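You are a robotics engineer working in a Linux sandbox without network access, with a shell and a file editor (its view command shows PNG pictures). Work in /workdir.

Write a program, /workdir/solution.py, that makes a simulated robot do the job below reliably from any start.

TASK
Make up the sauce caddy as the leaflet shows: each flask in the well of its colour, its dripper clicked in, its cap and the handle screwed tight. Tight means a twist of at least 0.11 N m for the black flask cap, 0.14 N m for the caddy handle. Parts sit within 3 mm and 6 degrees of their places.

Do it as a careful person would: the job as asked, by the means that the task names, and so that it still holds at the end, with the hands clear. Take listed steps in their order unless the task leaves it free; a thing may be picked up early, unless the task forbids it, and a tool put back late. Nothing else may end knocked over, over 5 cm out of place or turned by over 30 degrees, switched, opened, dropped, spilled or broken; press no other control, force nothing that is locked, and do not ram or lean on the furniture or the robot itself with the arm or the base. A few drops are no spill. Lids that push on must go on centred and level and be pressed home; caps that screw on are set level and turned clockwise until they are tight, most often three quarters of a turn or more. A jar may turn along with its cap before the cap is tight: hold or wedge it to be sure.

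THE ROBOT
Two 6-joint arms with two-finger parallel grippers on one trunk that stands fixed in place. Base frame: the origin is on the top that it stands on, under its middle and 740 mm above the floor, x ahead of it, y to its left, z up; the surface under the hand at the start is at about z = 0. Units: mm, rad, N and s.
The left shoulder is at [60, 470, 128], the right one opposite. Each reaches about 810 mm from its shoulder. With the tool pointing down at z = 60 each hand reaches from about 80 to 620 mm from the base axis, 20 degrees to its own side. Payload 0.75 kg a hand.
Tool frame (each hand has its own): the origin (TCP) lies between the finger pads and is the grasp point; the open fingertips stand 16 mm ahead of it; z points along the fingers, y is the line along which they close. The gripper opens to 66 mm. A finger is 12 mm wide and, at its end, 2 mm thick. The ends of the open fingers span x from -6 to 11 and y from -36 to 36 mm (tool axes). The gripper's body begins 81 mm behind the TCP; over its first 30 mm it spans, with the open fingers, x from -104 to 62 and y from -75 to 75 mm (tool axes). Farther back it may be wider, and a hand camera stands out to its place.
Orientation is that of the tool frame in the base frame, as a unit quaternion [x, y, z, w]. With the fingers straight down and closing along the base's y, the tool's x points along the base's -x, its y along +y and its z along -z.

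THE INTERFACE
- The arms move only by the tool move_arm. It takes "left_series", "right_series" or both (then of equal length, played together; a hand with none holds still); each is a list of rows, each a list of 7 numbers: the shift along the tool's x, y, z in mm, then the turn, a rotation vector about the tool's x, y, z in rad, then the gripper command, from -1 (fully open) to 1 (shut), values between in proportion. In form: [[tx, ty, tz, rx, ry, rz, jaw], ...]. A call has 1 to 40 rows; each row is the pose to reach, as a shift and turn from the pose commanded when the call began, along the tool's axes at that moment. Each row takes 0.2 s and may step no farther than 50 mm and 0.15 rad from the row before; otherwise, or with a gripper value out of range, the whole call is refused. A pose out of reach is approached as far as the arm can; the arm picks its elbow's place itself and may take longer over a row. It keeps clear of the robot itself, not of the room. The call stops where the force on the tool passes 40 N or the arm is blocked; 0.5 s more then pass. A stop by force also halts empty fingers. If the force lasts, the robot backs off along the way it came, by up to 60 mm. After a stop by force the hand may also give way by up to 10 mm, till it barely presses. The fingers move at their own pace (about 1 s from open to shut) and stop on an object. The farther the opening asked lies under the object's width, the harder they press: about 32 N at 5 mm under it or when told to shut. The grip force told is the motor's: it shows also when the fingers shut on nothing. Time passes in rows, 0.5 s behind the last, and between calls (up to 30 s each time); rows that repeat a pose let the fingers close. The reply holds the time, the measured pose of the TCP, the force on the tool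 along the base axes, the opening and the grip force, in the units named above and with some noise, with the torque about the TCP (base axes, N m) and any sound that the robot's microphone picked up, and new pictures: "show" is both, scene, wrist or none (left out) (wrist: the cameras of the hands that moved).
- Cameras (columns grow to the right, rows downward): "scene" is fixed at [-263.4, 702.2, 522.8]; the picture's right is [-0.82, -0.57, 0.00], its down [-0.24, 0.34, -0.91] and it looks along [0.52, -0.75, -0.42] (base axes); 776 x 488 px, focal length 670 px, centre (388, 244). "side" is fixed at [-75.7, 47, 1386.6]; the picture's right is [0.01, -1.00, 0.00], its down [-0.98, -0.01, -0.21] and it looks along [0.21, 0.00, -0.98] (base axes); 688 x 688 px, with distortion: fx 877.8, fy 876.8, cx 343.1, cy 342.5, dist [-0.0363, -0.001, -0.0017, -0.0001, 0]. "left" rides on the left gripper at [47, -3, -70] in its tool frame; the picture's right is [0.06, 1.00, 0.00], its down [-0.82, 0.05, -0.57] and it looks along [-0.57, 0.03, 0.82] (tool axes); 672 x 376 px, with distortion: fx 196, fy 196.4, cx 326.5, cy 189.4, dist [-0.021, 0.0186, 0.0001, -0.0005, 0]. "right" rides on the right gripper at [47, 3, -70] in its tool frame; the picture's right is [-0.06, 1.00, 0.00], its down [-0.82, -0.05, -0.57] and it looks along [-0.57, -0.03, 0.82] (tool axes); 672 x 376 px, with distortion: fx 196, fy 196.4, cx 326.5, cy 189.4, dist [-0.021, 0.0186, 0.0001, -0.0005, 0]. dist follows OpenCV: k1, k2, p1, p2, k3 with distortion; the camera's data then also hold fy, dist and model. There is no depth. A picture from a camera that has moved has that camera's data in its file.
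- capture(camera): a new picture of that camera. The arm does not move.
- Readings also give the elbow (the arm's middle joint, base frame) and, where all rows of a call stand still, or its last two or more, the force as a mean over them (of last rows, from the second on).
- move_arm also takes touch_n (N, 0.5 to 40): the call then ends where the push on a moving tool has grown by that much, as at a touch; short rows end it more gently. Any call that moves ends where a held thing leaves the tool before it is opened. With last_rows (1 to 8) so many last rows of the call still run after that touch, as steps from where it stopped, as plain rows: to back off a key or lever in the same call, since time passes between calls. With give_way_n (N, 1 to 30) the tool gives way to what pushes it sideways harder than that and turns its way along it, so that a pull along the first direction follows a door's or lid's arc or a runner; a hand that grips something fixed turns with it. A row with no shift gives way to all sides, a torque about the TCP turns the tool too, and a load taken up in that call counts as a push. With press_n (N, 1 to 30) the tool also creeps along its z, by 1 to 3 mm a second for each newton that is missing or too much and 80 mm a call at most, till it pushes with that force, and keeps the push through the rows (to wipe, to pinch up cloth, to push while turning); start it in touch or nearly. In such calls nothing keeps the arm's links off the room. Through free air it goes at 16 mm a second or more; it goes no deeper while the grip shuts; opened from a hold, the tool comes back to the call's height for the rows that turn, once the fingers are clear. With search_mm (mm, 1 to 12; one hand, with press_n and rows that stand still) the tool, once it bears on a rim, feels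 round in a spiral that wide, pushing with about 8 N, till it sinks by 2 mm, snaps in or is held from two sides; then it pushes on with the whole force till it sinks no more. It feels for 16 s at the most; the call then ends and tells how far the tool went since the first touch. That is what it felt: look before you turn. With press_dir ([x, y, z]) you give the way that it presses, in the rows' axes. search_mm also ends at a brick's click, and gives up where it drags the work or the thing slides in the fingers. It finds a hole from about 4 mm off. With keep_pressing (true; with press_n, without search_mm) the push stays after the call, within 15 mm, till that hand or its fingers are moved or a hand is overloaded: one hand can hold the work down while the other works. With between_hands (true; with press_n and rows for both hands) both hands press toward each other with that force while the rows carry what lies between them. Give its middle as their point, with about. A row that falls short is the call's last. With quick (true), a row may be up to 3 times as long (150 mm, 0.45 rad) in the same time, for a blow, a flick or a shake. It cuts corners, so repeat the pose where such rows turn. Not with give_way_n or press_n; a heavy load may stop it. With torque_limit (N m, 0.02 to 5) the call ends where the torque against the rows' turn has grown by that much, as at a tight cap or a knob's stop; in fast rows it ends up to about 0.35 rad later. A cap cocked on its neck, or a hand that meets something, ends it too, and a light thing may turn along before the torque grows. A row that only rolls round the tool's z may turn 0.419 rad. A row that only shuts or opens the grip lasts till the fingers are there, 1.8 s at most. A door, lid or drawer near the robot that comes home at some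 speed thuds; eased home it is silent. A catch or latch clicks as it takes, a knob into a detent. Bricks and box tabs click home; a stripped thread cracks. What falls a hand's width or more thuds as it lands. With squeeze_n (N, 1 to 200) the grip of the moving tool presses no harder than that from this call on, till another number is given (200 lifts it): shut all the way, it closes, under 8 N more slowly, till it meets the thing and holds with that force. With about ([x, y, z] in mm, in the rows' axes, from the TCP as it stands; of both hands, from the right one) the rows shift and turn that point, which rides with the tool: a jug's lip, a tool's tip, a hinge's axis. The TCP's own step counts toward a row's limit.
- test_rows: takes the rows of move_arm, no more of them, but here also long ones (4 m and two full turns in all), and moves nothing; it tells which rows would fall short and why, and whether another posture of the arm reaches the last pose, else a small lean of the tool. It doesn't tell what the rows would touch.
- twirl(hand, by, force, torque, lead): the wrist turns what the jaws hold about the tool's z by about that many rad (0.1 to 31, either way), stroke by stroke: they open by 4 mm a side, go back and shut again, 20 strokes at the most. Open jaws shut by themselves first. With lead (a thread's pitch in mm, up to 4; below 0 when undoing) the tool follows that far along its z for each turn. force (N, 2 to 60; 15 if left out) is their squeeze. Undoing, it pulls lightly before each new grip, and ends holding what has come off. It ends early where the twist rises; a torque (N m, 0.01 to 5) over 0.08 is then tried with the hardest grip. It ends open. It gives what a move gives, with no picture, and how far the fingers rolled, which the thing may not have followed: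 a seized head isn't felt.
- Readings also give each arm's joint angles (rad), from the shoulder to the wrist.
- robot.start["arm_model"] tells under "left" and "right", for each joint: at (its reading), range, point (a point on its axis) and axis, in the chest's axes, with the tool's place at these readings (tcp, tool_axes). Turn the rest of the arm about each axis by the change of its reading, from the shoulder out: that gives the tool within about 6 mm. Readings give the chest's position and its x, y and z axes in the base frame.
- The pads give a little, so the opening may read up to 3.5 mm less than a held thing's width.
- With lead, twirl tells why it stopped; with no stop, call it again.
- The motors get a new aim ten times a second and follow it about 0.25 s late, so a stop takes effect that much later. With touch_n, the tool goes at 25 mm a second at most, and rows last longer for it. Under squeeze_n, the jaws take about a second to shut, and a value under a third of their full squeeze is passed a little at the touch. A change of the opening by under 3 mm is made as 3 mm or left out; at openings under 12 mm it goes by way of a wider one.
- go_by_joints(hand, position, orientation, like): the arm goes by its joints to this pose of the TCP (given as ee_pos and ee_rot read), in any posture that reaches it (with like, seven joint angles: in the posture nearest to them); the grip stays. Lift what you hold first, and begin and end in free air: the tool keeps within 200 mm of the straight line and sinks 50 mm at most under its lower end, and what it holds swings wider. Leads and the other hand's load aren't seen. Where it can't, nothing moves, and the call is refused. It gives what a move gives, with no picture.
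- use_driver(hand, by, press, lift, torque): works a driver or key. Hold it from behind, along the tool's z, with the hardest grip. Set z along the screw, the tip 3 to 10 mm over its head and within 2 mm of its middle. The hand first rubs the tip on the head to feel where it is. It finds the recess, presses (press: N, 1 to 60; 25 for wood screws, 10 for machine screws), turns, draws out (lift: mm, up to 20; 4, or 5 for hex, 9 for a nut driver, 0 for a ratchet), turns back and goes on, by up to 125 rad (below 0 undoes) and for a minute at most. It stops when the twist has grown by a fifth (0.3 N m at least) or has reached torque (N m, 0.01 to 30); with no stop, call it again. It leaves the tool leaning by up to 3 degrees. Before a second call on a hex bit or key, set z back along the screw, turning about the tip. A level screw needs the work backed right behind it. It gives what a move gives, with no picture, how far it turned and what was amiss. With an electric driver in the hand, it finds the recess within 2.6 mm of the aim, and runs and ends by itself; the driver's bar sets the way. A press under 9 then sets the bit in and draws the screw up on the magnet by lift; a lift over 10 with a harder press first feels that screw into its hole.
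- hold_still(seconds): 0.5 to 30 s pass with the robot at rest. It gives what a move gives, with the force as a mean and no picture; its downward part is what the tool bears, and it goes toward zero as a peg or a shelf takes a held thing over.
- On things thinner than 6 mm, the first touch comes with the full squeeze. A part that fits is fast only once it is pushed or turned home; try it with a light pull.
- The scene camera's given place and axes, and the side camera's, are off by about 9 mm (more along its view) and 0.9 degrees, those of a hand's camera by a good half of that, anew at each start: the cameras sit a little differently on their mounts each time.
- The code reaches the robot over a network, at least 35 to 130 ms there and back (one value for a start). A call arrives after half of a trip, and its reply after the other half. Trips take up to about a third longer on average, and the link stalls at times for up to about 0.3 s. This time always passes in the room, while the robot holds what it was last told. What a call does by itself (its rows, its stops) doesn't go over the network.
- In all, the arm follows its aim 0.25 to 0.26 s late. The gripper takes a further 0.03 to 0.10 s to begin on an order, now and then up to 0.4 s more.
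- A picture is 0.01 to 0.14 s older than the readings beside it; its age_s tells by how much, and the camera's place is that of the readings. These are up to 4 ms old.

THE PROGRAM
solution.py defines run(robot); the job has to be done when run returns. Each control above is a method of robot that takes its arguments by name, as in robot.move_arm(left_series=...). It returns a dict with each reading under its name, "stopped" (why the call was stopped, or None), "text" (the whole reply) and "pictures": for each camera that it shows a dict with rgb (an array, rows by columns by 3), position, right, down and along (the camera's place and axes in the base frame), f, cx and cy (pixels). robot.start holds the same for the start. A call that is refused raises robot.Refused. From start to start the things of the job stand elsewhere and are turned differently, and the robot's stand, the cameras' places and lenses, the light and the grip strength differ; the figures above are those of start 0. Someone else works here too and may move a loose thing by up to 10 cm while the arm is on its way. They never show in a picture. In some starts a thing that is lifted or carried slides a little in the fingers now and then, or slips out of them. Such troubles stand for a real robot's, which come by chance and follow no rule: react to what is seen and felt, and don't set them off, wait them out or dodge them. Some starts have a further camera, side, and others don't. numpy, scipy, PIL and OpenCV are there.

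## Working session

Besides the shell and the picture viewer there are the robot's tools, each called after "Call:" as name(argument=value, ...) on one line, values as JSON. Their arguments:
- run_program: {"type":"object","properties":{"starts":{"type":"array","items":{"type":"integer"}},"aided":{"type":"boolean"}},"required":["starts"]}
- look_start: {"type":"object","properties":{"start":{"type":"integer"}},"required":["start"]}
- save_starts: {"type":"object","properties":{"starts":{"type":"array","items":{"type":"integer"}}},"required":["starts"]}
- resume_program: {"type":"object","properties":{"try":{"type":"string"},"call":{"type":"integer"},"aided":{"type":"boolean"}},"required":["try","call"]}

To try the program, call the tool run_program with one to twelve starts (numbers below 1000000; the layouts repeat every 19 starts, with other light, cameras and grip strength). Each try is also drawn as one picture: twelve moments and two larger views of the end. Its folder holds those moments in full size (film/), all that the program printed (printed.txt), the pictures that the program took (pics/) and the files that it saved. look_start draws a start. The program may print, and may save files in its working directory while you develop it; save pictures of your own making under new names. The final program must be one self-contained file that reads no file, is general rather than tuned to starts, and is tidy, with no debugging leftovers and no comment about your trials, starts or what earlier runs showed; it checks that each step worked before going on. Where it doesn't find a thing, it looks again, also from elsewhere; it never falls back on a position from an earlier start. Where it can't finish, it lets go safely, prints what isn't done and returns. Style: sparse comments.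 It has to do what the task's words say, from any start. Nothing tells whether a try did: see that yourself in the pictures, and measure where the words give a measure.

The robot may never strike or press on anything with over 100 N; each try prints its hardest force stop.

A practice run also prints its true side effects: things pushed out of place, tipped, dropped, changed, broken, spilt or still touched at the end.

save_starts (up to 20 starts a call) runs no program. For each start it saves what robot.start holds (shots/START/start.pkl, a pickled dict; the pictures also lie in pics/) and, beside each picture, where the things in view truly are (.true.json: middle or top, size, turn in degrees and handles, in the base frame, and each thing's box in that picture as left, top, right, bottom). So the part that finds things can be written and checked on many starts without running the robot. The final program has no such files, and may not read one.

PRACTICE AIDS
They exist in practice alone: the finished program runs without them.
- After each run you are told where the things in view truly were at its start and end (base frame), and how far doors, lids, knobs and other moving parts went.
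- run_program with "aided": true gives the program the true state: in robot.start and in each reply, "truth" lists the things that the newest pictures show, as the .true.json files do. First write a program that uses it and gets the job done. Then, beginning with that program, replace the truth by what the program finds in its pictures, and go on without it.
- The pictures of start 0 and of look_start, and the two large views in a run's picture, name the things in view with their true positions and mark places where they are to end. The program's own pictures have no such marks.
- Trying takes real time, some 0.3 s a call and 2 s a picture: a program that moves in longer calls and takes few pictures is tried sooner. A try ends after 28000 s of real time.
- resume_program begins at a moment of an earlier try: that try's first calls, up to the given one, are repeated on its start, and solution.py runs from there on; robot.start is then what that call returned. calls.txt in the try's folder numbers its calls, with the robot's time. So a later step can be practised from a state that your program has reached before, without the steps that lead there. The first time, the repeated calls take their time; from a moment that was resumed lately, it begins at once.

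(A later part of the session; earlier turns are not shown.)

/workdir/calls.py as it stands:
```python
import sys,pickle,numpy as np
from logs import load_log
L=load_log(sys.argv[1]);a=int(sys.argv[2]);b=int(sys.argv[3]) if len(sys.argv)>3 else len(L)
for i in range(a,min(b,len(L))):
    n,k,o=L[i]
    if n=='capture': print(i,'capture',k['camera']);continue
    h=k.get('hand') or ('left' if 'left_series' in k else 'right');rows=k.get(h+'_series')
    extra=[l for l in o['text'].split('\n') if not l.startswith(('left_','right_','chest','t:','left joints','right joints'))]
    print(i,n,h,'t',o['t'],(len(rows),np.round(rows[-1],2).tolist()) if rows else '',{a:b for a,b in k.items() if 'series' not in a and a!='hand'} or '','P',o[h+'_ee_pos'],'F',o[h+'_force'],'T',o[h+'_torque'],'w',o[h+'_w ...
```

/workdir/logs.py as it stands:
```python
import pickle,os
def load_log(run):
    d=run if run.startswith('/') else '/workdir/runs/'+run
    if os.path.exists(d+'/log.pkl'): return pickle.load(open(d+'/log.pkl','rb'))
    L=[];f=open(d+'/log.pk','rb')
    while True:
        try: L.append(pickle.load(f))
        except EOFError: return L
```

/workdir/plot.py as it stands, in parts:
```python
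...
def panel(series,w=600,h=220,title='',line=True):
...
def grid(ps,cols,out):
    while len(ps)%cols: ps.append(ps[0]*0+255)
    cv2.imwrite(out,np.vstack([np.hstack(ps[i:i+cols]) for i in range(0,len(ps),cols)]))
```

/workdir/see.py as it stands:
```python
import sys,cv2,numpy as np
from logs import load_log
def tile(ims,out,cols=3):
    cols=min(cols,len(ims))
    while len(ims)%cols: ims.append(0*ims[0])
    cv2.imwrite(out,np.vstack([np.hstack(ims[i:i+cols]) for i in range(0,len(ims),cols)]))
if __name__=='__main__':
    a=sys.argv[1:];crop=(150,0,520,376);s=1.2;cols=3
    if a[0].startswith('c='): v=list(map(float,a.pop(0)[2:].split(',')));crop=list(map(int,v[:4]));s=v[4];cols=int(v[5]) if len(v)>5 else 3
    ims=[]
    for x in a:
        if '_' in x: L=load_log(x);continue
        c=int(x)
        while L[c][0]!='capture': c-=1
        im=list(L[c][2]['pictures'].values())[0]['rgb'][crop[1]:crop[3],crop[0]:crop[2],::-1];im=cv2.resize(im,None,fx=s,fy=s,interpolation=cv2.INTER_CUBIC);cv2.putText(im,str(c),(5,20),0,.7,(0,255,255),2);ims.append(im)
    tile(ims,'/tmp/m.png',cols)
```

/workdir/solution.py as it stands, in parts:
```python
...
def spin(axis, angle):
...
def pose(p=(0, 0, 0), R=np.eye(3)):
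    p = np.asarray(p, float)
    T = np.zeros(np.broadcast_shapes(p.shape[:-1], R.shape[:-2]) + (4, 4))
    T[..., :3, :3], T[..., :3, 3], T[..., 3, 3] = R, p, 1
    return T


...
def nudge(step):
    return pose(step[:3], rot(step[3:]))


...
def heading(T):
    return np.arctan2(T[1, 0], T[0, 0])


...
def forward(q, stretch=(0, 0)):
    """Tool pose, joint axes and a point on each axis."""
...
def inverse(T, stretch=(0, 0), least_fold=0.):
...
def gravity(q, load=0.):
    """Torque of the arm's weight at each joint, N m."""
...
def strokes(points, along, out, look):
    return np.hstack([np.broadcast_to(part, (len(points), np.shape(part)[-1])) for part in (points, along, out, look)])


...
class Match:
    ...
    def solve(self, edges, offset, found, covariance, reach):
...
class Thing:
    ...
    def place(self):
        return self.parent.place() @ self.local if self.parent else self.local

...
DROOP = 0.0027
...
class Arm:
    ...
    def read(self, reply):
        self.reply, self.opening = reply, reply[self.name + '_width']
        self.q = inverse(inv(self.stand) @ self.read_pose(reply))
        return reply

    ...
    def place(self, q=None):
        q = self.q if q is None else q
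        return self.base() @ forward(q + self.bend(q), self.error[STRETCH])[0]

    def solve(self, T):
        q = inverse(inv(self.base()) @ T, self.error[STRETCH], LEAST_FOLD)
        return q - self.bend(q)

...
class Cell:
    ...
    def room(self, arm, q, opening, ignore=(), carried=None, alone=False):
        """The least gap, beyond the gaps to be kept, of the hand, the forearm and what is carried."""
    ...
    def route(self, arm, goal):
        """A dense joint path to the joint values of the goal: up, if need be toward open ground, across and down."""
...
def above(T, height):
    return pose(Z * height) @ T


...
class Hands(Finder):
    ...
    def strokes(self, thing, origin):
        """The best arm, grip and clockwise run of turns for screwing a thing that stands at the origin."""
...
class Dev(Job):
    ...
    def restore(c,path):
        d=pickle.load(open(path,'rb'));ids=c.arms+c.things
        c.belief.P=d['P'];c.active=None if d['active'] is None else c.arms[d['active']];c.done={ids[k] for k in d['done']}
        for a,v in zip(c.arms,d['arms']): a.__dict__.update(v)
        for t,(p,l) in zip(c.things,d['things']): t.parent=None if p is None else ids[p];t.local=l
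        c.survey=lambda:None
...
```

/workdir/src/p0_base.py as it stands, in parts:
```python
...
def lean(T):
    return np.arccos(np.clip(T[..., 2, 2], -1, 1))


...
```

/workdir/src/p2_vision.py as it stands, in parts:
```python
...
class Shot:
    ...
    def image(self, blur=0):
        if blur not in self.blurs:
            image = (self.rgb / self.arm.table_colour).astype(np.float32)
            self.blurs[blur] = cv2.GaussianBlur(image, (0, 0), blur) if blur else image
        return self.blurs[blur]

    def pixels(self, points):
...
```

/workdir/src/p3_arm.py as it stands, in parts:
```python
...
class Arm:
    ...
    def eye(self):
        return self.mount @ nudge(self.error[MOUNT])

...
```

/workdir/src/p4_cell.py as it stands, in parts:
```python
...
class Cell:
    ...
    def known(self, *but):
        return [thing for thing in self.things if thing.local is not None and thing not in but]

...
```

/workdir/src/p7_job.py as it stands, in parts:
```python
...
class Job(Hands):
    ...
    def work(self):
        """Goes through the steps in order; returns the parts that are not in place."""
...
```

```bash
cd /workdir && sed 's/np.float64//' runs/023_start42/say.txt | awk '($1>=676 && $1<=716)||($1>=744 && $1<=780)' | cut -c1-200; python calls.py 023_start42 684 692 | cut -c1-220; python calls.py 023_start42 744 756 | cut -c1-220; python - <<'EOF'
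from logs import *
L=load_log('023_start42');last=None
for i,(n,k,o) in enumerate(L):
    for t in o.get('truth') or []:
        if t['name']=='sauce caddy' and (t['centre'],t['yaw'])!=last: last=(t['centre'],t['yaw']);print(i,last)
EOF
```

```text
677 1065s       look 0.97 cap n61 0.97 su1 [ 0.  -0.1  0.4]
679 1067s       look 1.00 cap n61 1.00 su0 [-0.  -0.   0.1]
681 1071s       look 0.66 caddy n276 0.64 su0 [-0.3  0.  -0.1] | red fl n21 0.62 su1 [ 0.  -0.   0.3] | yellow n56 0.73 su4 [-0.3 -0.5 -0.2] | cap n55 0.76 su2 [-0.2  0.2 -0.3] | cap n17 0.94 su3 [ 0.
681 1071s       look 0.74 cap n61 0.74 su0 [ 0.  -0.   0.1]
683 1074s       look 0.70 caddy n287 0.67 su0 [ 0.1  0.1 -0.2] | red fl n27 0.74 su0 [0.1 0.  0.1] | yellow n53 0.79 su2 [ 0.1 -0.2 -0.2] | cap n47 0.96 su0 [-0. -0.  0.] | cap n15 1.00 su3 [-0.3 -0.1
683 1074s       look 0.70 cap n61 0.70 su0 [ 0.  -0.1  0.1]
685 1077s mate cap 0 [0.28 0.11 3.39] [ 0.02 -0.65 -7.07] [3.  6.1 4.4]
689 1082s       look 0.68 caddy n298 0.64 su1 [-0.2 -0.1 -0.1] | red fl n100 0.75 su2 [ 0.   0.3 -0.2] | yellow n66 0.77 su1 [-0.2  0.1  0.1] | green  n47 0.91 su2 [-0.2 -0.1 -0. ] | brown  n29 0.34 s
690 1082s       look 0.66 caddy n303 0.63 su1 [-0.   0.2 -0.1] | red fl n100 0.72 su1 [-0.1  0.1 -0. ] | yellow n66 0.76 su0 [-0.1  0.   0. ] | green  n48 0.88 su1 [-0.1 -0.  -0. ] | brown  n31 0.26 s
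712 1120s TROUBLE screw_cap the cap was not where it had been < screw_cap:1481 confirm:1449 need:1160
712 1120s strokes cap right 0.0 34
715 1125s       look 0.72 caddy n280 0.71 su1 [-0.3 -0.  -0.4] | red fl n101 0.64 su4 [ 0.1  0.4 -0.3] | yellow n94 0.79 su10 [ 0.7 -0.2  0.3] | green  n36 0.86 su1 [-0.1 -0.   0. ] | brown  n77 0.66 
745 1180s       look 0.75 caddy n287 0.64 su0 [ 0.1  0.1 -0.1] | red fl n51 0.90 su1 [-0.   0.1  0. ] | yellow n41 0.41 su0 [ 0.  -0.1 -0.1] | green  n181 0.77 su1 [ 0.1 -0.   0.1] | brown  n110 0.75 
749 1186s TROUBLE screw_cap row 1 steps farther than a row can; nothing moved < screw_cap:1482 screw:1382 follow:631 send:617 call:1559 call:68 _answer:54
749 1186s OK tidy_up
749 1186s strokes cap right 0.0 34
753 1197s       look 0.02 caddy n319 0.00 su0 [ 0. -0.  0.] | red fl n107 0.05 su0 [-0.2 -0.6  0.2] | yellow n55 0.00 su0 [ 0. -0.  0.] | green  n40 0.00 su0 [ 0. -0. -0.] | brown  n46 0.02 su0 [0.2 0
754 1197s       look 0.02 caddy n319 0.00 su0 [ 0. -0.  0.] | red fl n106 0.06 su4 [-1.6 -1.4 -0.3] | yellow n55 0.05 su2 [0.1 1.1 0.5] | green  n40 0.00 su0 [ 0. -0. -0.] | brown  n45 0.00 su0 [ 0. -
776 1240s    find caddy [ 293. -183.] 0.23
776 1240s    find caddy [ 293. -183.] 0.17
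776 1240s    find caddy [ 293. -183.] 0.35
776 1240s    find caddy [ 293. -183.] 0.47
776 1240s    find caddy [ 293. -183.] 0.44
776 1240s    find caddy [ 293. -183.] 0.35
776 1240s    find caddy [ 275. -165.] 0.2
776 1240s    find caddy [ 275. -165.] 0.19
776 1240s    find caddy [ 275. -165.] 0.38
776 1240s    find caddy [ 275. -165.] 0.38
776 1240s    find caddy [ 275. -165.] 0.45
776 1240s    find caddy [ 275. -165.] 0.29
776 1240s    find caddy [ 269. -192.] 0.2
776 1240s    find caddy [ 269. -192.] 0.18
776 1240s    find caddy [ 269. -192.] 0.44
776 1240s    find caddy [ 269. -192.] 0.53
776 1240s    find caddy [ 269. -192.] 0.49
776 1240s    find caddy [ 269. -192.] 0.21
776 1240s    find caddy [ 296. -210.] 0.16
776 1240s    find caddy [ 296. -210.] 0.16
776 1240s    find caddy [ 296. -210.] 0.3
776 1240s    find caddy [ 296. -210.] 0.32
776 1240s    find caddy [ 296. -210.] 0.49
776 1240s    find caddy [ 296. -210.] 0.48
776 1240s    find caddy [ 302. -159.] 0.22
776 1240s    find caddy [ 302. -159.] 0.17
776 1240s    find caddy [ 302. -159.] 0.34
776 1240s    find caddy [ 302. -159.] 0.39
776 1240s    find caddy [ 302. -159.] 0.4
776 1240s    find caddy [ 302. -159.] 0.28
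776 1240s    find holder [ 338. -387.] 0.71
776 1240s    find handle [ 370. -338.] 0.84
776 1240s TROUBLE screw_cap the cap was not where it had been < screw_cap:1482 screw:1367 need:1160
776 1240s strokes cap right 0.0 34
779 1257s       look 0.72 caddy n292 0.73 su3 [-0.3  0.7 -0.6] | yellow n44 0.86 su0 [0.  0.1 0.2] | green  n144 0.76 su20 [-0.8 -0.1  0.1] | brown  n91 0.70 su3 [ 0.1 -0.3 -0. ] | cap n77 0.86 su1 [-
684 move_arm right t 1075.3 (3, [0.72, -0.12, 2.35, 0.0, -0.0, 0.0, 1.0])  P [261.8, -18.3, 161.4] F [6.1, 11.7, 2.1] T [-0.08, 0.08, 0.03] w 26.7 32.6  
685 move_arm right t 1077.4 (7, [0.17, -0.38, 18.75, -0.0, 0.02, 0.0, 1.0])  P [261.6, -19.0, 151.0] F [3.0, 6.1, 4.4] T [-0.29, -0.04, 0.03] w 26.0 33.1  
686 move_arm right t 1078.6 (3, [0.07, -0.19, 4.47, 0.0, -0.0, 0.0, 1.0])  P [261.8, -18.0, 151.0] F [-0.3, -1.8, 5.1] T [-0.04, -0.21, 0.05] w 26.0 33.0  
687 move_arm right t 1079.6 (1, [0.0, 0.0, 0.0, 0.0, 0.0, 0.0, -0.33])  P [261.8, -18.0, 151.0] F [1.0, 0.9, 2.1] T [-0.05, -0.01, 0.04] w 44.0 0.1  
688 move_arm right t 1081.6 (7, [-2.4, 1.93, -51.78, 0.0, -0.02, -0.01, -0.33])  P [260.7, -19.7, 198.3] F [-5.4, -10.0, -5.1] T [0.05, -0.11, -0.04] w 44.0 0.0  
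689 capture right
690 capture right
691 move_arm right t 1086.8 (17, [358.72, -198.23, -132.25, 0.04, -0.04, 1.16, -0.33])  P [273.5, -434.0, 307.1] F [4.9, 0.7, 3.8] T [0.02, 0.07, 0.06] w 44.0 0.0  
744 move_arm right t 1180.0 (35, [3.07, -2.43, 0.27, -0.01, 0.0, 1.95, -0.33])  P [260.5, -21.3, 143.6] F [4.8, 9.4, 2.2] T [-0.03, 0.04, -0.1] w 44.0 0.0  
745 capture right
746 move_arm right t 1182.0 (6, [-1.91, 0.29, -0.25, 0.0, 0.0, 0.15, -0.33])  P [260.0, -21.6, 144.3] F [5.5, 10.4, 1.5] T [-0.06, 0.07, 0.07] w 44.0 0.0  
747 move_arm right t 1183.2 (3, [0.56, 2.92, -0.24, -0.01, -0.01, -0.01, -0.33])  P [258.1, -23.6, 144.3] F [5.2, 11.0, 0.9] T [0.04, -0.11, -0.02] w 44.0 0.0  
748 move_arm right t 1184.5 (3, [6.04, -3.61, 2.91, 0.01, 0.01, 0.0, -0.33])  P [260.3, -21.6, 145.2] F [-0.5, -0.4, -0.1] T [-0.07, 0.11, 0.02] w 44.0 0.1  
749 move_arm right t 1185.8 (1, [0.0, 0.0, 0.0, 0.0, 0.0, 0.0, 1.0]) {'squeeze_n': 21} P [260.9, -21.9, 145.1] F [-2.4, -4.1, -0.2] T [0.04, -0.05, 0.06] w 27.9 19.4  
750 move_arm right t 1187.1 (1, [0.0, 0.0, 0.0, 0.0, 0.0, 0.0, -0.33])  P [260.9, -21.9, 145.1] F [-2.4, -3.8, -1.3] T [-0.03, -0.07, 0.06] w 43.7 0.1  
751 move_arm right t 1196.6 (40, [-3.33, -2.69, -24.21, -0.01, 0.01, 2.22, -0.33])  P [263.5, -23.1, 173.0] F [-4.4, -9.6, -3.6] T [0.01, -0.1, 0.09] w 43.7 0.0  
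752 move_arm right t 1197.4 (1, [2.29, 2.7, 7.98, -0.0, 0.01, 0.0, -0.33])  P [260.5, -20.5, 170.5] F [1.9, 0.8, 2.3] T [-0.02, -0.11, 0.05] w 43.7 0.1  
753 capture right
754 capture right
755 move_arm right t 1204.4 (23, [328.71, -240.0, -162.36, 0.03, -0.04, 1.03, -0.33])  P [271.2, -432.8, 308.4] F [3.9, 2.3, 4.3] T [0.06, 0.0, -0.08] w 43.7 0.0  
0 ([292.0, 14.0, 20.0], -85.0)
95 ([292.0, 13.0, 20.0], -85.0)
224 ([292.0, 12.0, 20.0], -85.0)
283 ([292.0, 13.0, 20.0], -85.0)
364 ([292.0, 12.0, 20.0], -85.0)
438 ([293.0, 12.0, 20.0], -85.0)
654 ([291.0, 11.0, 20.0], -87.0)
656 ([296.0, 16.0, 20.0], -83.0)
657 ([297.0, 17.0, 20.0], -82.0)
727 ([297.0, 18.0, 20.0], -82.0)
751 ([294.0, -184.0, 20.0], -38.0)
794 ([293.0, -184.0, 20.0], -38.0)
```

```bash
cd /workdir && cat > rck.py <<'EOF'
"""rck.py: load(run, call) -> Dev restored at a checkpoint, with a fake robot replaying the log"""
import sys,os,pickle
from logs import load_log
def load(run,call,own=False,out='/tmp/rp'):
    g={};exec(open('/workdir/runs/%s/solution.py'%run if own else '/workdir/solution.py').read(),g)
    np=g['np'];L=load_log(run);os.makedirs(out,exist_ok=True);os.chdir(out)
    class Fake:
        Refused=KeyError
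        def __init__(s): s.start=L[0][2];s.n=call;s.t=0;s.truth=[];s.stop=1e9
        def __getattr__(s,name):
            def f(**k):
                def jaw(k): return [v[0][6] for n,v in k.items() if n.endswith('_series')]
                if s.n>=s.stop or s.n+1>=len(L): raise SystemExit
                if name=='move_arm' and (L[s.n+1][0]!=name or not np.allclose(jaw(L[s.n+1][1]),jaw(k))):
                    j=s.n+1
                    while L[j][0]==name and not np.allclose(jaw(L[j][1]),jaw(k)): j+=1
                    if L[j][0]!=name:
                        j=s.n
                        while L[j][0]!=name: j-=1
                        return L[j][2]
                    s.n=j;return L[j][2]
                s.n+=1
                while L[s.n][0]!=name:
                    s.n+=1
                s.t=L[s.n][2].get('t',s.t);s.truth=L[s.n][2].get('truth') or s.truth
                return L[s.n][2]
            return f
    c=g['Dev'](Fake());c.dump=lambda:None
    if call: c.restore('/workdir/runs/%s/ck/%d.ck'%(run,call))
    return g,c,L
EOF
cat > /tmp/t.py <<'EOF'
import sys;sys.path.insert(0,'/workdir')
from rck import *
g,c,L=load('023_start42',749,True);globals().update(g)
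arm=c.arms[1];arm.read(L[750][2]);cap=[k for k in c.caps if k not in c.done][0]
_,grip,run=c.strokes(cap,cap.place()[:3,3])
goal=above(cap.place() @ pose(R=spin(2, -heading(cap.place()))) @ run[len(run)//2] @ grip,25)
p=c.route(arm,arm.solve(goal));T=arm.place(p);r=c.room(arm,p,arm.opening)
for t,x,q in list(zip(T,r,p))[::6]: print(t[:3,3],round(x,1),q)
print(cap.place()[:3,3],cap.local[:3,3])
EOF
python /tmp/t.py
```

```text
[266.22 -23.42 144.94] 2.8 [ 1.13  0.46  1.2   0.05  1.45 -2.06]
[268.67 -40.73 144.93] -10.2 [ 1.11  0.4   1.29  0.05  1.42 -2.08]
[273.61 -75.34 144.93] 1.8 [ 1.07  0.3   1.44  0.05  1.36 -2.12]
[ 278.55 -109.96  144.93] 33.9 [ 1.02  0.21  1.58  0.05  1.32 -2.17]
[ 283.49 -144.58  144.93] 78.0 [ 0.96  0.13  1.69  0.05  1.29 -2.23]
[ 288.43 -179.2   144.93] 97.4 [ 0.89  0.05  1.79  0.05  1.26 -2.29]
[ 293.37 -213.82  144.93] 97.5 [ 0.82 -0.02  1.88  0.05  1.25 -2.37]
[ 298.31 -248.44  144.93] 97.5 [ 0.73 -0.09  1.96  0.05  1.24 -2.45]
[ 299.99 -259.95  145.9 ] 98.5 [ 0.7  -0.11  1.98  0.05  1.24 -2.39]
[ 300.04 -259.9   147.83] 100.3 [ 0.7  -0.11  1.97  0.05  1.25 -2.22]
[ 300.07 -259.86  149.76] 102.2 [ 0.7  -0.11  1.97  0.05  1.25 -2.04]
[ 300.1  -259.84  151.7 ] 104.1 [ 0.7  -0.11  1.96  0.05  1.26 -1.86]
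[ 300.12 -259.82  153.64] 106.1 [ 0.7  -0.11  1.96  0.05  1.27 -1.68]
[ 300.14 -259.8   155.59] 108.0 [ 0.7  -0.12  1.95  0.05  1.27 -1.5 ]
[ 300.14 -259.8   157.53] 109.9 [ 0.7  -0.12  1.95  0.05  1.28 -1.32]
[ 300.13 -259.81  159.48] 111.9 [ 0.7  -0.12  1.94  0.05  1.29 -1.14]
[ 300.12 -259.83  161.44] 113.8 [ 0.71 -0.12  1.94  0.05  1.3  -0.96]
[ 300.09 -259.85  163.39] 115.8 [ 0.71 -0.12  1.93  0.05  1.3  -0.79]
[ 300.06 -259.89  165.35] 117.7 [ 0.71 -0.12  1.93  0.05  1.31 -0.61]
[ 300.02 -259.93  167.31] 119.7 [ 0.71 -0.12  1.92  0.05  1.32 -0.43]
[ 299.97 -259.98  169.28] 121.6 [ 0.71 -0.12  1.91  0.05  1.33 -0.25]
[ 295.89 -231.12  169.28] 106.2 [ 0.78 -0.07  1.86  0.05  1.33 -0.18]
[ 290.99 -196.48  169.28] 82.1 [ 0.86 -0.    1.77  0.05  1.34 -0.1 ]
[ 286.09 -161.85  169.28] 62.3 [ 0.93  0.08  1.68  0.05  1.36 -0.03]
[ 281.2  -127.21  169.28] 35.1 [0.99 0.16 1.57 0.05 1.39 0.03]
[276.3  -92.57 169.28] 12.0 [1.04 0.25 1.44 0.05 1.43 0.09]
[271.4  -57.94 169.28] -3.1 [1.09 0.35 1.29 0.05 1.47 0.13]
[266.5  -23.3  169.28] -17.9 [1.13 0.46 1.12 0.05 1.54 0.17]
[266.31 -24.23 122.29] [ -0.25  -0.26 114.76]
```

```bash
cd /workdir && cat >> /tmp/t.py <<'EOF'
print(c.room(arm,p[-1:],arm.opening,alone=True),c.arms[0].place()[:3,3])
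for t in c.known(): print(t.name,t.place()[:3,3],round(np.degrees(lean(t.place()))),c.room(arm,p[-1:],arm.opening,[t]))
EOF
python /tmp/t.py | tail -18
```

```text
[266.31 -24.23 122.29] [ -0.25  -0.26 114.76]
[5.79] [299.66 110.1  292.67]
leaflet [410.  99.   0.] 27 [-17.88]
caddy [298.67  16.36  -0.47] 0 [-17.88]
holder [ 289.   -198.28   -0.07] 0 [-17.88]
red flask [331.49  57.81   7.99] 0 [-17.88]
yellow flask [340.11 -15.81   7.55] 0 [-17.88]
green flask [257.02  49.54   7.58] 0 [-17.88]
brown flask [266.34 -24.43   7.53] 0 [-17.88]
dripper [256.65  49.71 131.58] 0 [-17.88]
dripper [330.57  57.47 131.98] 0 [-17.88]
dripper [266.08 -24.08 131.39] 0 [-17.88]
dripper [339.4  -15.28 131.54] 0 [-17.88]
cap [330.75  57.53 120.19] 0 [-17.88]
cap [266.31 -24.23 122.29] 1 [-17.88]
cap [256.87  49.49 119.91] 1 [-17.88]
cap [339.68 -15.39 118.87] 2 [-17.88]
handle [ 354.01 -324.43    3.77] 86 [-17.88]
```

```bash
cd /workdir && cat plot.py | head -30; cat > fr.py <<'EOF'
import sys
from logs import load_log
exec(open('/workdir/solution.py').read())
def table(run,name):
    L=load_log(run);side=1 if name=='left' else -1;stand=pose((60,470*side,128))
    def rp(o): return inv(stand)@pose(o[name+'_ee_pos'],Rotation.from_quat(o[name+'_ee_rot']).as_matrix())
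    cmd=rp(L[0][2]);rows=[]
    for i,(n,k,o) in enumerate(L):
        if n!='move_arm': continue
        s=k.get(name+'_series')
        if s: cmd=cmd@nudge(np.array(s[-1][:6]))
        q=inverse(rp(o));T,axes,points=forward(q)
        F,M=np.array(o[name+'_force']),np.array(o[name+'_torque'])
        tau=np.cross(axes,T[:3,3]-points)@F/1000+axes@M
        rows.append(np.r_[i,len(s) if s else 0,q,inverse(cmd),tau,gravity(q),o[name+'_width'],o[name+'_grasp_force']])
    return np.array(rows)
if __name__=='__main__':
    R=table(sys.argv[1],sys.argv[2]);a,b=int(sys.argv[3]),int(sys.argv[4]);R=R[R[:,1]>0]
    for p,r in zip(R,R[1:]):
        if a<=r[0]<=b: print(int(r[0]),int(r[1]),'dcmd',(1000*(r[8:11]-p[8:11])).round(1),'dq',(1000*(r[2:5]-p[2:5])).round(1),'defl',(1000*(r[8:11]-r[2:5]+DROOP*r[20:23])).round(1),'tau',r[14:17].round(2))
EOF
python fr.py 023_start42 right 513 575
```

```text
import cv2,numpy as np
COL=[(0,0,220),(0,150,0),(220,0,0),(0,150,200),(200,0,200),(150,150,0),(0,0,0),(120,120,120)]
def panel(series,w=600,h=220,title='',line=True):
    im=np.full((h,w,3),255,np.uint8)
    xs=np.concatenate([np.ravel(s[0]) for s in series]);ys=np.concatenate([np.ravel(s[1]) for s in series])
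    x0,x1,y0,y1=xs.min(),xs.max()+1e-9,ys.min(),ys.max()+1e-9
    f=lambda x,y:(int(45+(x-x0)/(x1-x0)*(w-55)),int(h-18-(y-y0)/(y1-y0)*(h-36)))
    for y in np.linspace(y0,y1,5):
        cv2.line(im,f(x0,y),f(x1,y),(225,225,225));cv2.putText(im,'%.3g'%y,(0,f(x0,y)[1]+4),0,0.38,(0,0,0))
    for x in np.linspace(x0,x1,5): cv2.putText(im,'%.3g'%x,(f(x,y0)[0]-20,h-3),0,0.38,(0,0,0))
    for i,(x,y) in enumerate(series):
        P=[f(a,b) for a,b in zip(x,y)]
        for p in P: cv2.circle(im,p,2,COL[i%8],-1)
        if line: cv2.polylines(im,[np.array(P)],False,COL[i%8])
    cv2.putText(im,title,(50,12),0,0.45,(0,0,0))
    return im
def grid(ps,cols,out):
    while len(ps)%cols: ps.append(ps[0]*0+255)
    cv2.imwrite(out,np.vstack([np.hstack(ps[i:i+cols]) for i in range(0,len(ps),cols)]))
513 8 dcmd [  -5.1 -157.9 -114.4] dq [   1.8 -155.   -99.6] defl [-10.   -1.6  -1.3] tau [-0.06  0.61  1.07]
515 24 dcmd [   -8.1  1218.4 -1829. ] dq [  -11.9  1216.6 -1837.4] defl [-6.2 19.8  7.8] tau [0.67 1.73 3.53]
517 7 dcmd [ -7.6 -25.6  92. ] dq [-4.   3.4 66. ] defl [-9.8 -9.1 33.9] tau [ 0.03 -0.82 -3.18]
519 3 dcmd [-3.5 -8.7 22.6] dq [ -3.3 -14.8  40. ] defl [-10.   -3.2  16.6] tau [ 0.49 -1.13 -3.61]
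520 3 dcmd [ -0.9  27.5 -34.4] dq [ -1.8   3.4 -24. ] defl [-9.1 20.9  6.2] tau [0.08 1.43 3.35]
521 3 dcmd [ 4.8  4.6 16.5] dq [0.3 8.2 2.6] defl [-4.5 17.4 20.2] tau [0.2  0.63 1.67]
522 3 dcmd [  2.8 -23.3  -0.6] dq [-0.7  1.4 -3.3] defl [-0.9 -7.4 22.9] tau [-0.25  0.73 -0.68]
523 3 dcmd [ 3.9 -5.1  3.4] dq [ 0.2 -2.4  1.3] defl [  2.8 -10.1  25.1] tau [-0.43  0.46 -1.41]
524 7 dcmd [ 1.3 -4.4 35.1] dq [  2.3 -16.8  34.8] defl [ 1.8  2.2 25.4] tau [-0.06 -1.61 -3.03]
525 7 dcmd [-4.2 19.8 12.2] dq [-0.8 -4.4  8.2] defl [-1.6 26.3 29.3] tau [-0.02 -4.24 -3.14]
526 3 dcmd [  1.2 -35.1 -37.4] dq [ -1.1  -6.7 -12.5] defl [ 0.7 -2.1  4.4] tau [-0.06  2.02  0.73]
528 3 dcmd [ -2.4  42.4 -22.2] dq [  0.7  12.  -12.8] defl [-2.4 28.5 -5. ] tau [0.4  1.49 3.61]
529 3 dcmd [  2.5  14.  -16.6] dq [ -0.2  22.4 -31.2] defl [ 0.3 20.3  9.5] tau [0.41 1.17 2.34]
530 7 dcmd [  3.9 -29.7  60.9] dq [  0.8 -13.5  37.1] defl [ 3.5  4.  33.4] tau [-1.05 -3.19 -4.28]
531 6 dcmd [ -0.2  16.5 -49.2] dq [  2.3  -0.2 -18.2] defl [ 1.  20.7  2.4] tau [-0.03  1.39  3.14]
533 3 dcmd [-10.7   7.3  -3.1] dq [ -3.3   8.6 -10.9] defl [-6.5 19.5 10.1] tau [0.15 1.23 3.2 ]
534 3 dcmd [  5.  -21.7  17.7] dq [1.4 0.6 0.7] defl [-2.8 -2.9 27.2] tau [-0.1  -0.69 -2.63]
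535 3 dcmd [-2.7 -2.6  3.6] dq [-0.1  1.4  2.6] defl [-5.3 -6.9 28.2] tau [ 0.15 -0.65 -3.17]
536 3 dcmd [-1.9 -4.   1. ] dq [-1.4 -1.9  4.1] defl [-5.8 -9.  25.1] tau [0.18 1.06 0.18]
537 3 dcmd [  6.   -2.6 -16.3] dq [ 0.6  0.  -7.2] defl [ -0.5 -11.6  16. ] tau [-0.18  1.82  0.9 ]
538 7 dcmd [ 3.  -3.7 50.7] dq [ -0.6 -17.   37.5] defl [ 3.   1.5 29.2] tau [-0.83 -2.24 -4.08]
539 7 dcmd [ 0.3 19.7 12.2] dq [ 0.7 -5.1 14.6] defl [ 2.7 26.3 26.8] tau [-0.78 -6.12 -5.  ]
540 6 dcmd [ -2.7 -20.9 -36.1] dq [  0.4  -2.2 -20.9] defl [-0.4  7.5 11.6] tau [0.27 1.36 2.45]
542 3 dcmd [ -1.1  26.9 -25.2] dq [ -0.8   9.8 -17.7] defl [-0.8 24.7  4.1] tau [0.07 0.85 2.74]
543 3 dcmd [  5.3  14.  -12. ] dq [  0.2  16.9 -14.8] defl [ 4.4 22.   6.8] tau [-0.36  1.26  3.38]
544 7 dcmd [  0.9 -24.6  49.6] dq [  3.6 -15.3  38. ] defl [ 1.7 12.7 18.6] tau [-0.46 -2.71 -3.83]
545 6 dcmd [  2.5   8.3 -36.8] dq [  2.9   7.3 -39.2] defl [ 1.2 13.7 20.9] tau [-0.21  1.15  2.88]
547 3 dcmd [-14.2   5.   25.3] dq [-3.   3.5 15.2] defl [-9.9 15.2 31. ] tau [-0.14 -1.48 -1.42]
548 3 dcmd [ -2.4  -8.4 -20.3] dq [ -4.   -2.5 -14.1] defl [-8.3  9.2 24.9] tau [0.28 2.15 3.38]
549 3 dcmd [10.2  9.8 20.6] dq [ 0.7  1.1 16.9] defl [ 1.2 18.  28.6] tau [-0.58 -1.51 -1.26]
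550 3 dcmd [  1.7   0.5 -23. ] dq [  1.6   2.9 -11.4] defl [ 1.4 15.6 16.9] tau [-0.31  0.39  1.06]
551 3 dcmd [ -2.4 -21.9  15.3] dq [ 1.2  1.3 -2.5] defl [-2.3 -7.6 34.7] tau [-0.1   1.2   0.69]
552 7 dcmd [-8.5 -4.9 36.9] dq [ -1.6 -15.   36.6] defl [-9.1  2.4 35. ] tau [-0.18 -3.01 -4.11]
553 6 dcmd [ -0.2   7.7 -37.8] dq [-1.7 -1.1 -1.6] defl [-7.6 11.2 -1.2] tau [-0.    1.45  1.98]
555 3 dcmd [ -1.   15.2 -26.9] dq [ -1.8   2.8 -31.3] defl [-6.9 23.6  3.2] tau [0.97 1.23 3.31]
556 3 dcmd [ 4.6 11.5 -2.7] dq [ -0.6  14.7 -10.1] defl [-1.6 20.5 10.6] tau [0.34 1.71 3.51]
557 3 dcmd [  6.5 -22.9  20.8] dq [ 3.3 -0.3  6.6] defl [ 1.5 -2.1 24.8] tau [-0.36  0.47 -0.37]
558 3 dcmd [-10.4  -2.8   0.8] dq [-0.6 -0.4  5. ] defl [-8.3 -4.5 20.6] tau [-0.14 -0.93 -3.33]
559 3 dcmd [ -1.9  -2.4 -18.3] dq [-1.2 -4.1 -3.8] defl [-9.  -2.9  6.1] tau [-0.17  1.85  1.33]
560 7 dcmd [ 0.1 -0.5 47. ] dq [-1.1 -5.3 25.1] defl [-7.8  2.  28.1] tau [ 0.16 -1.86 -3.04]
561 7 dcmd [ 4.4 19.4 12.7] dq [ 0.5 -3.3  6.1] defl [-3.9 24.7 34.7] tau [ 0.35 -6.13 -4.81]
562 6 dcmd [ -3.3  -7.9 -53.9] dq [ -0.4  -3.3 -28.8] defl [-6.8 20.   9.6] tau [0.35 2.09 3.74]
564 3 dcmd [11.  15.6 -0.9] dq [ 0.9 16.6 -2.9] defl [ 3.3 19.2 11.6] tau [-0.14  0.84  1.79]
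565 3 dcmd [ 3.2  1.6 -7.6] dq [0.3 0.3 0.3] defl [ 6.2 20.5  3.7] tau [-0.2   0.94  2.43]
566 3 dcmd [ 2.9  1.4 -8.1] dq [  6.9   7.9 -23.1] defl [ 2.2 14.1 18.7] tau [-0.06 -0.32  0.33]
567 3 dcmd [-13.  -25.7  27.7] dq [-0.3 -6.2 22.5] defl [-10.6  -5.5  23.9] tau [ 0.24 -1.2  -3.74]
568 3 dcmd [ -3.8  -0.4 -21.3] dq [-6.1 -5.9  2.5] defl [-8.3  0.   0. ] tau [0.29 2.15 1.6 ]
569 7 dcmd [11.7 22.9 38.5] dq [ 0.8 -2.  17.1] defl [ 2.6 24.9 21.4] tau [ 0.05 -2.21 -0.56]
570 7 dcmd [ 0.1 -0.6 12.6] dq [-0.4 -1.9  3.1] defl [ 3.  26.3 30.9] tau [-0.7  -6.04 -4.93]
571 6 dcmd [-11.2  -5.5 -56.1] dq [ -0.9   0.7 -36. ] defl [-7.3 20.1 10.9] tau [0.11 2.03 3.66]
573 3 dcmd [  5.9 -20.1  38.6] dq [ 0.2 -0.8 26.1] defl [-1.6  0.7 23.4] tau [-0.12 -0.56 -2.49]
574 3 dcmd [  5.1   4.  -17.9] dq [-0.3 -0.  -6.7] defl [ 3.8  4.7 12.1] tau [-0.17  2.03  2.64]
575 7 dcmd [ 1.5 -4.9 48.9] dq [ 3.2  2.  32. ] defl [ 2.  -2.2 29. ] tau [-0.05 -1.25 -3.14]
```

```bash
cd /workdir && cat > /tmp/t.py <<'EOF'
import sys;sys.path.insert(0,'/workdir')
exec(open('/workdir/fr.py').read().split("if __name__")[0])
from plot import *
ps=[]
for run,name in (('023_start42','right'),('023_start42','left'),('023_start46','right')):
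    R=table(run,name);R=R[R[:,1]>0];d=np.diff(R,axis=0);R=R[1:]
    for j in (0,2,3,4):
        defl=R[:,8+j]-R[:,2+j]+DROOP*R[:,20+j];ddefl=d[:,8+j]-d[:,2+j]
        m=(abs(d[:,2:8]).max(1)<.12)&(abs(d[:,2:8]).max(1)>.002)
        ps.append(panel([(np.clip(1000*d[m,2+j],-40,40),1000*defl[m])],330,250,'%s %s j%d defl vs dq'%(run[-2:],name,j),False))
grid(ps,4,'/tmp/m.png')
EOF
python /tmp/t.py
```

```text
(no output)
```

View /tmp/m.png

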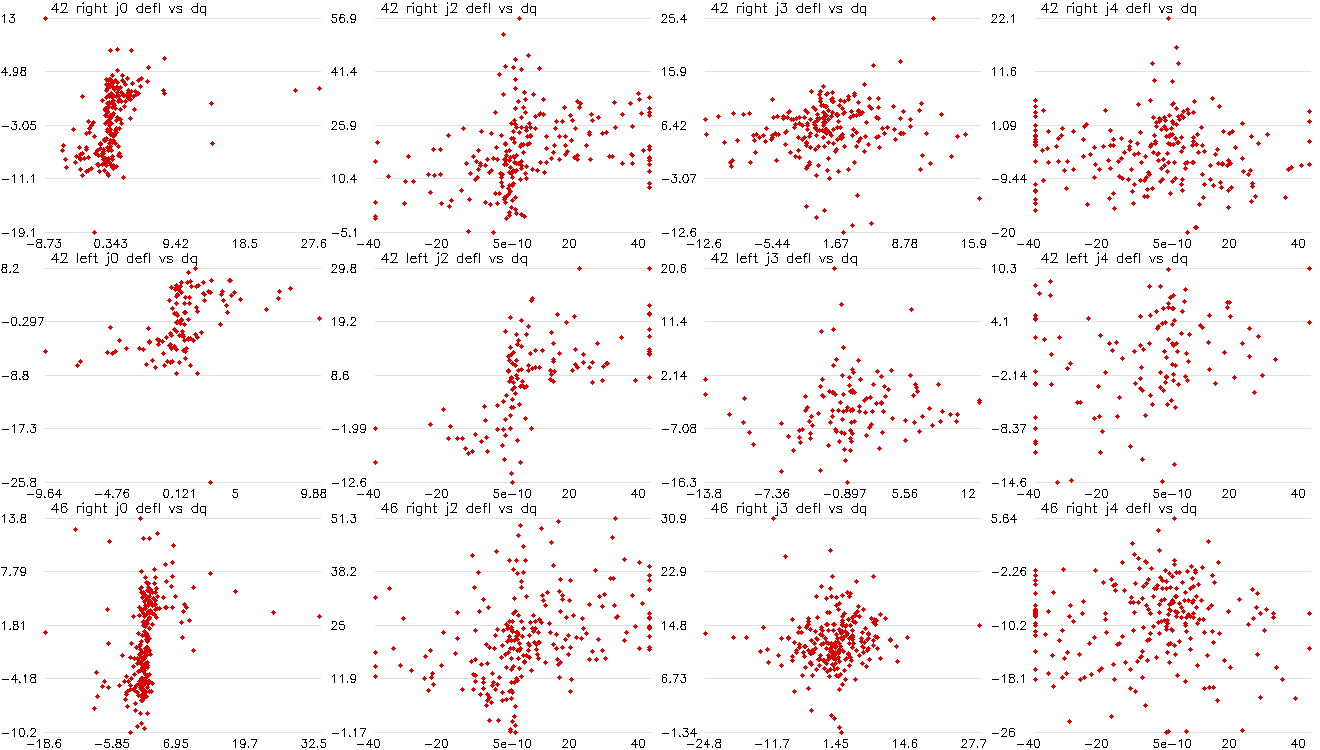

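```bash
cd /workdir && sed 's/np.float64//' runs/023_start42/say.txt | awk '($1>=636 && $1<=669)' | grep -v look | cut -c1-120; awk '($1==689||$1==690)' runs/023_start42/say.txt | sed 's/\[[^]]*\]//g'; awk '($1>=807 && $1<=896)' runs/023_start42/say.txt | sed 's/| [a-z ]* n[0-9]* [0-9.]* su[0-9]* \[[^]]*\] \(|\)/\1/g' | cut -c1-220
```

```text
639 1004s    turn 5 4 0.11 27.6 [2.3 4.8 6.3] [ 0.59 -0.    2.1 ] None
640 1005s    turn 9 8 0.08 27.6 [ 1.1 -1.   1.5] [ 0.52 -0.06  2.16] None
641 1006s    turn 13 12 0.06 27.6 [ -5.6 -10.1   0. ] [0.58 0.19 2.16] None
642 1008s    turn 17 16 0.12 27.6 [-1.1 -1.7 -0.8] [0.97 0.49 2.46] None
643 1009s    turn 21 20 0.1 27.6 [0.7 1.5 2.8] [ 1.42 -0.08  2.45] None
644 1010s    turn 25 24 0.06 27.6 [3.7 4.4 3.8] [1.26 0.05 2.33] None
645 1012s    turn 29 28 0.09 27.6 [ 4.7  6.3 -0.6] [ 1.07 -0.03  2.35] None
646 1013s    turn 33 32 0.3 27.6 [ 6.9 10.3  4.8] [0.93 0.11 2.24] None
647 1014s  stroke 32 0.0 0.085 [  0.14  -0.33 112.  ]
654 1030s    turn 5 36 0.11 27.3 [-3.2 -6.4 -3.8] [ 1.75 -1.55 -0.41] None
655 1031s    turn 9 40 0.1 23.9 [ -7.1 -11.9  -5.5] [ 5.16 -4.53  0.05] None
656 1033s    turn 13 44 0.16 11.2 [ -2.6 -11.3   2.1] [ 9.96 -7.23  3.86] None
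657 1034s  stroke 44 0.0 0.09 [  0.08  -0.32 111.48]
664 1047s    turn 5 48 0.37 27.3 [-3.2 -6.9 -3. ] [ 4.39 -0.55 -0.71] None
665 1048s    turn 6 49 0.25 26.4 [-3.6 -7.8 -3.4] [ 5.63 -2.4  -0.61] None
666 1049s    turn 7 50 0.33 25.4 [ -5.9 -12.3  -5.1] [ 6.77 -3.52 -0.5 ] None
667 1050s  stroke 50 0.227 0.09 [  0.17  -0.31 111.83]
669 1052s screwed [  0.02  -0.1  112.15] 1.362
669 1052s OK screw_cap
669 1052s fetch cap brown flask 0.438 ('right', (0.0))
689 1082s       look 0.68 caddy n298 0.64 su1  | red fl n100 0.75 su2  | yellow n66 0.77 su1  | green  n47 0.91 su2  | brown  n29 0.34 su2  | cap n51 0.78 su0  | cap n30 1.00 su5  | cap n13 1.00 su0  | cap n72 0.35 su12 
690 1082s       look 0.66 caddy n303 0.63 su1  | red fl n100 0.72 su1  | yellow n66 0.76 su0  | green  n48 0.88 su1  | brown  n31 0.26 su2  | cap n51 0.80 su0  | cap n30 1.00 su2  | cap n13 1.00 su0  | cap n74 0.35 su20 
807 1303s       look 0.73 caddy n251 0.62 su2 [ 0.1  0.5 -0.2] | yellow n108 0.81 su2 [0.3 0.1 0.3] | brown  n89 0.65 su5 [ 0.4 -0.7 -0. ] | cap n69 0.97 su2 [-0.2 -0.2  0.2] | cap n88 0.59 su6 [0.6 0.4 0.4]
807 1303s screwed [  0.26  -0.82 113.08] 0.3
807 1303s OK screw_cap
811 1316s       look 0.74 caddy n172 0.70 su3 [-1.   0.9  0.1] | green  n47 1.00 su0 [-0.   0.   0.1] | brown  n219 0.63 su4 [-0.1 -0.3 -0.2]
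811 1316s       look 0.84 handle n218 0.84 su3 [-0.1  0.3 -1.4]
813 1318s       look 0.78 caddy n177 0.71 su1 [ 0.  -0.  -0.1] | brown  n117 0.85 su0 [-0.1  0.1 -0. ]
813 1318s       look 0.93 handle n223 0.93 su0 [ 0.   0.1 -0. ]
816 1321s       look 0.78 caddy n179 0.74 su1 [-0.2 -0.1 -0.1] | brown  n41 0.95 su1 [ 0.  -0.   0.2]
816 1321s       look 0.91 handle n191 0.91 su1 [-0.2  0.9  0. ]
818 1324s       look 0.76 caddy n178 0.70 su0 [-0.2 -0.  -0.1] | green  n57 0.96 su0 [-0. -0.  0.] | brown  n222 0.64 su1 [-0.  -0.1 -0.1]
818 1324s       look 0.82 handle n189 0.82 su0 [ 0.1 -0.1 -0.1]
821 1338s       look 0.68 caddy n255 0.62 su1 [-0.   0.3  0.2] | red fl n115 0.80 su18 [ 0.9 -0.2  0.2]
821 1338s       look 0.95 handle n189 0.95 su1 [ 0.2 -0.   0.3]
826 1345s       look 0.73 caddy n271 0.68 su3 [ 0.4 -0.1  0.3] | red fl n249 0.79 su13 [ 0.6 -0.2 -0.2]
826 1345s       look 0.86 handle n220 0.86 su0 [ 0.3 -1.1 -0.6]
830 1360s       look 0.91 caddy n158 0.86 su0 [0.1 0.  0.3] | red fl n99 0.99 su3 [0.1 0.4 0.1]
830 1360s       look 0.58 handle n253 0.58 su6 [ 0.5 -1.2  0.8]
832 1362s       look 1.00 caddy n102 1.00 su0 [ 0.1 -0.  -0.1]
832 1362s       look 0.56 handle n310 0.56 su2 [-0.1 -0.4 -0.1]
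835 1366s       look 1.00 caddy n95 1.00 su0 [-0.1  0.  -0.1]
835 1366s       look 0.74 SLACK 1.5 handle n238 0.74 su2 [ 0.6  0.2 -2.6]
837 1368s       look 0.88 caddy n165 0.83 su1 [ 0.  -0.2 -0.3] | red fl n64 1.00 su0 [-0.   0.1  0.1]
837 1368s       look 0.80 handle n236 0.80 su5 [-0.7 -0.3  0.7]
839 1373s       look 0.71 caddy n139 0.84 su1 [1.4 0.6 0.6] | yellow n15 0.87 su0 [-0.  -0.1 -0.1] | brown  n46 0.54 su0 [-0.  -0.1 -0.1] | cap n24 0.75 su6 [ 0.2 -0.3 -0.7] | cap n30 0.73 su3 [ 0.1 -0.3 -0.4]
839 1373s       look 0.74 handle n238 0.74 su5 [0.2 0.1 0.6]
842 1379s       look 0.57 handle n164 0.57 su1 [-1.3 -0.9  0.5]
844 1381s       look 0.46 handle n222 0.46 su4 [-0.  -0.6  0.1]
846 1383s       look 0.44 handle n260 0.44 su2 [ 0.1 -0.3  1.2]
852 1391s       look 0.69 caddy n145 0.81 su0 [ 0.   0.1 -0.2] | yellow n28 0.64 su0 [ 0.  -0.1  0.1] | brown  n45 0.49 su0 [-0.  -0.1 -0.1] | cap n22 0.64 su0 [ 0.  -0.  -0.1] | cap n26 0.77 su1 [-0.  -0.  -0.2]
852 1391s       look 0.67 handle n248 0.67 su2 [-0.9  1.2  2.6]
853 1391s       look 0.77 handle n175 0.77 su2 [ 2.2 -0.   0.5]
856 1400s       look 0.73 caddy n288 0.68 su1 [ 0.5  0.4 -0.2] | yellow n52 0.81 su1 [ 0.2 -0.   0.1] | brown  n42 0.64 su0 [ 0.   0.  -0.1] | cap n81 0.86 su7 [ 0.1  0.5 -0. ]
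856 1400s       look 0.31 handle n175 0.31 su1 [ 0.  -0.  -0.2]
858 1402s       look 0.72 caddy n285 0.69 su1 [-0.2 -0.1 -0.1] | yellow n47 0.85 su1 [ 0.2 -0.1  0. ] | brown  n44 0.59 su0 [ 0.1 -0.  -0.1] | cap n83 0.81 su2 [ 0.   0.2 -0.1]
858 1402s       look 0.29 handle n178 0.29 su0 [-0.1  0.  -0.2]
864 1410s mate handle 0 [0.09 2.79 4.38] [-0.7  -0.79 -5.21] [-1.3  0.9  4.8]
868 1414s       look 0.65 caddy n250 0.72 su1 [ 0.1  0.4 -0.1] | yellow n44 0.89 su1 [ 0.2 -0.   0.1] | brown  n35 0.63 su0 [ 0.   0.1 -0. ] | cap n62 0.53 su2 [ 0.1 -0.2 -0.1] | cap n28 1.00 su13 [-0.5 -0.1  0.6] | hand
869 1414s       look 0.64 caddy n254 0.69 su1 [-0.1  0.1 -0.1] | yellow n44 0.89 su1 [ 0.1 -0.1 -0. ] | brown  n35 0.63 su0 [ 0.   0.1 -0. ] | cap n62 0.63 su1 [-0.  -0.1 -0.1] | cap n28 1.00 su5 [-0.3 -0.1  0.2] | handl
891 1452s TROUBLE screw_handle the handle was not where it had been < screw_handle:1502 confirm:1449 need:1160
891 1452s strokes handle right 0.0 34
894 1457s       look 0.64 caddy n268 0.72 su1 [ 0.3 -0.3 -0.4] | yellow n46 0.89 su2 [0.2 0.1 0.2] | brown  n40 0.68 su0 [ 0.1 -0.  -0.1] | cap n74 0.69 su1 [-0.1 -0.1 -0.1] | cap n22 0.91 su2 [-0.2 -0.   0.2] | handle n
895 1457s       look 0.62 caddy n260 0.68 su1 [-0.1  0.  -0.1] | yellow n48 0.85 su1 [ 0.2 -0.   0. ] | brown  n41 0.63 su0 [ 0.1 -0.  -0. ] | cap n74 0.72 su1 [-0.1 -0.1 -0.1] | cap n22 0.95 su1 [-0.1 -0.1  0.1] | handl
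```

```bash
cd /workdir && python see.py c=100,0,570,376,0.95,3 023_start42 689 845 848 856 862 868
```

```text
(no output)
```

View /tmp/m.png

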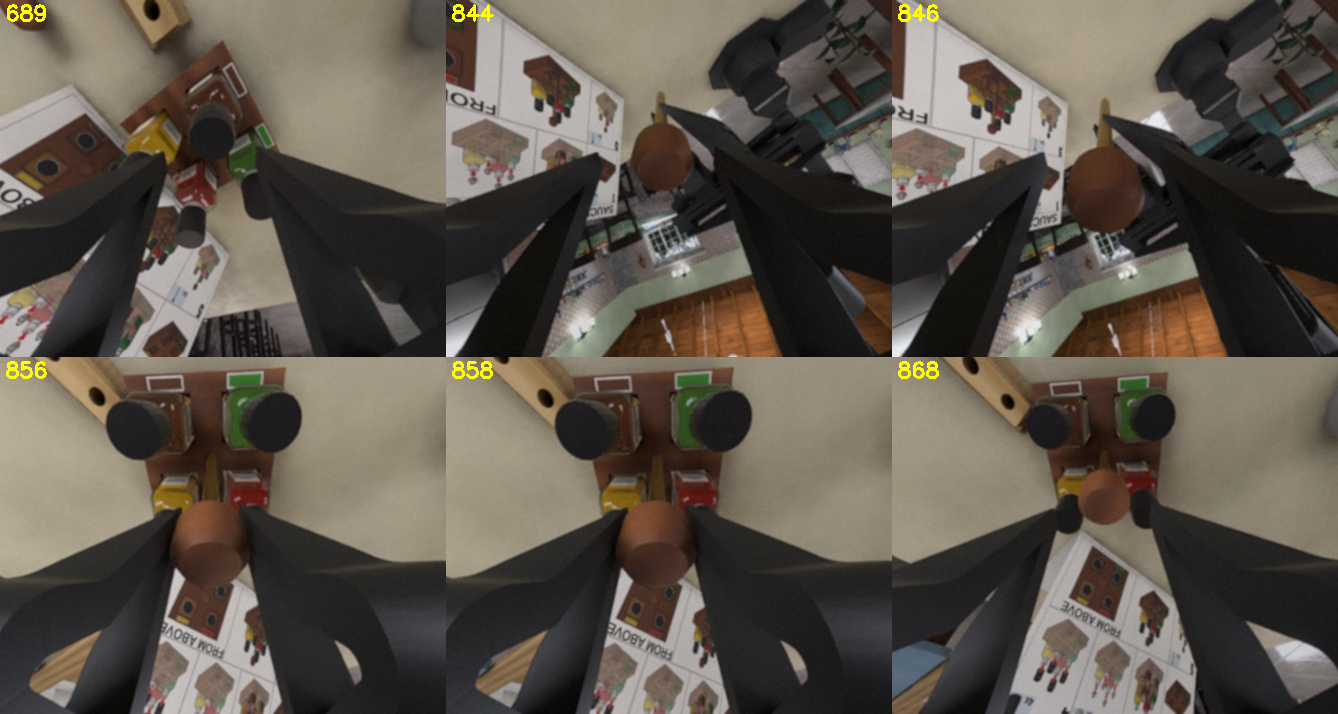

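```bash
cd /workdir && cat >> rck.py <<'EOF'
def overlay(g,c,s,things=None,crop=(150,0,520,376),k=2):
    import cv2;np=g['np'];inv=g['inv']
    im=cv2.resize(s.rgb[:,:,::-1],None,fx=k,fy=k,interpolation=cv2.INTER_CUBIC);arm=s.arm;view=inv(arm.place(s.q)@arm.eye())
    for t in things or c.known():
        E=g['Edges'](s,t.model,view@t.place(),[(view@o.place(),o.model) for o in c.known(t)])
        for u in E.u: im[tuple(np.clip(np.round(u*k+(k-1)/2).astype(int)[::-1],0,np.array(im.shape[:2])-1))]=(255,255,0)
    return im[crop[1]*k:crop[3]*k,crop[0]*k:crop[2]*k].copy()
def watch(g,c,calls,fn):
    """calls fn(call, shot, things) after each look at these calls"""
    def look(arm,*things):
        keep=[];old=arm.shoot
        arm.shoot=lambda:keep.append(old()) or keep[0]
        out=type(c).look(c,arm,*things);del arm.shoot
        if c.robot.n in calls: fn(c.robot.n,keep[0],things)
        if c.robot.n>=max(calls): raise SystemExit
        return out
    c.look=look
def go(c):
    try: c.work()
    except SystemExit: pass
EOF
cat > /tmp/t.py <<'EOF'
import sys;sys.path.insert(0,'/workdir')
from rck import *;from see import tile
g,c,L=load('023_start42',807,True);ims=[]
def fn(n,s,things):
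    ims.append(overlay(g,c,s,[c.handle],(260,80,410,250),3))
    u=s.pixels(g['apply'](g['inv'](s.arm.place()@s.arm.eye())@c.handle.place(),(0,0,165)));print(n,g['sample'](s.image(2),u[None]),s.arm.table_colour)
watch(g,c,[813,842,846,852,858,868],fn);go(c);tile(ims,'/tmp/m.png')
EOF
python /tmp/t.py
```

```text
813 [[0.28 0.14 0.02]] [124. 120. 107.]
842 [[0.55 0.38 0.36]] [124. 120. 107.]
846 [[0.49 0.32 0.27]] [124. 120. 107.]
852 [[0.52 0.35 0.28]] [146. 135. 114.]
858 [[0.54 0.35 0.3 ]] [124. 120. 107.]
868 [[0.62 0.4  0.34]] [124. 120. 107.]
```

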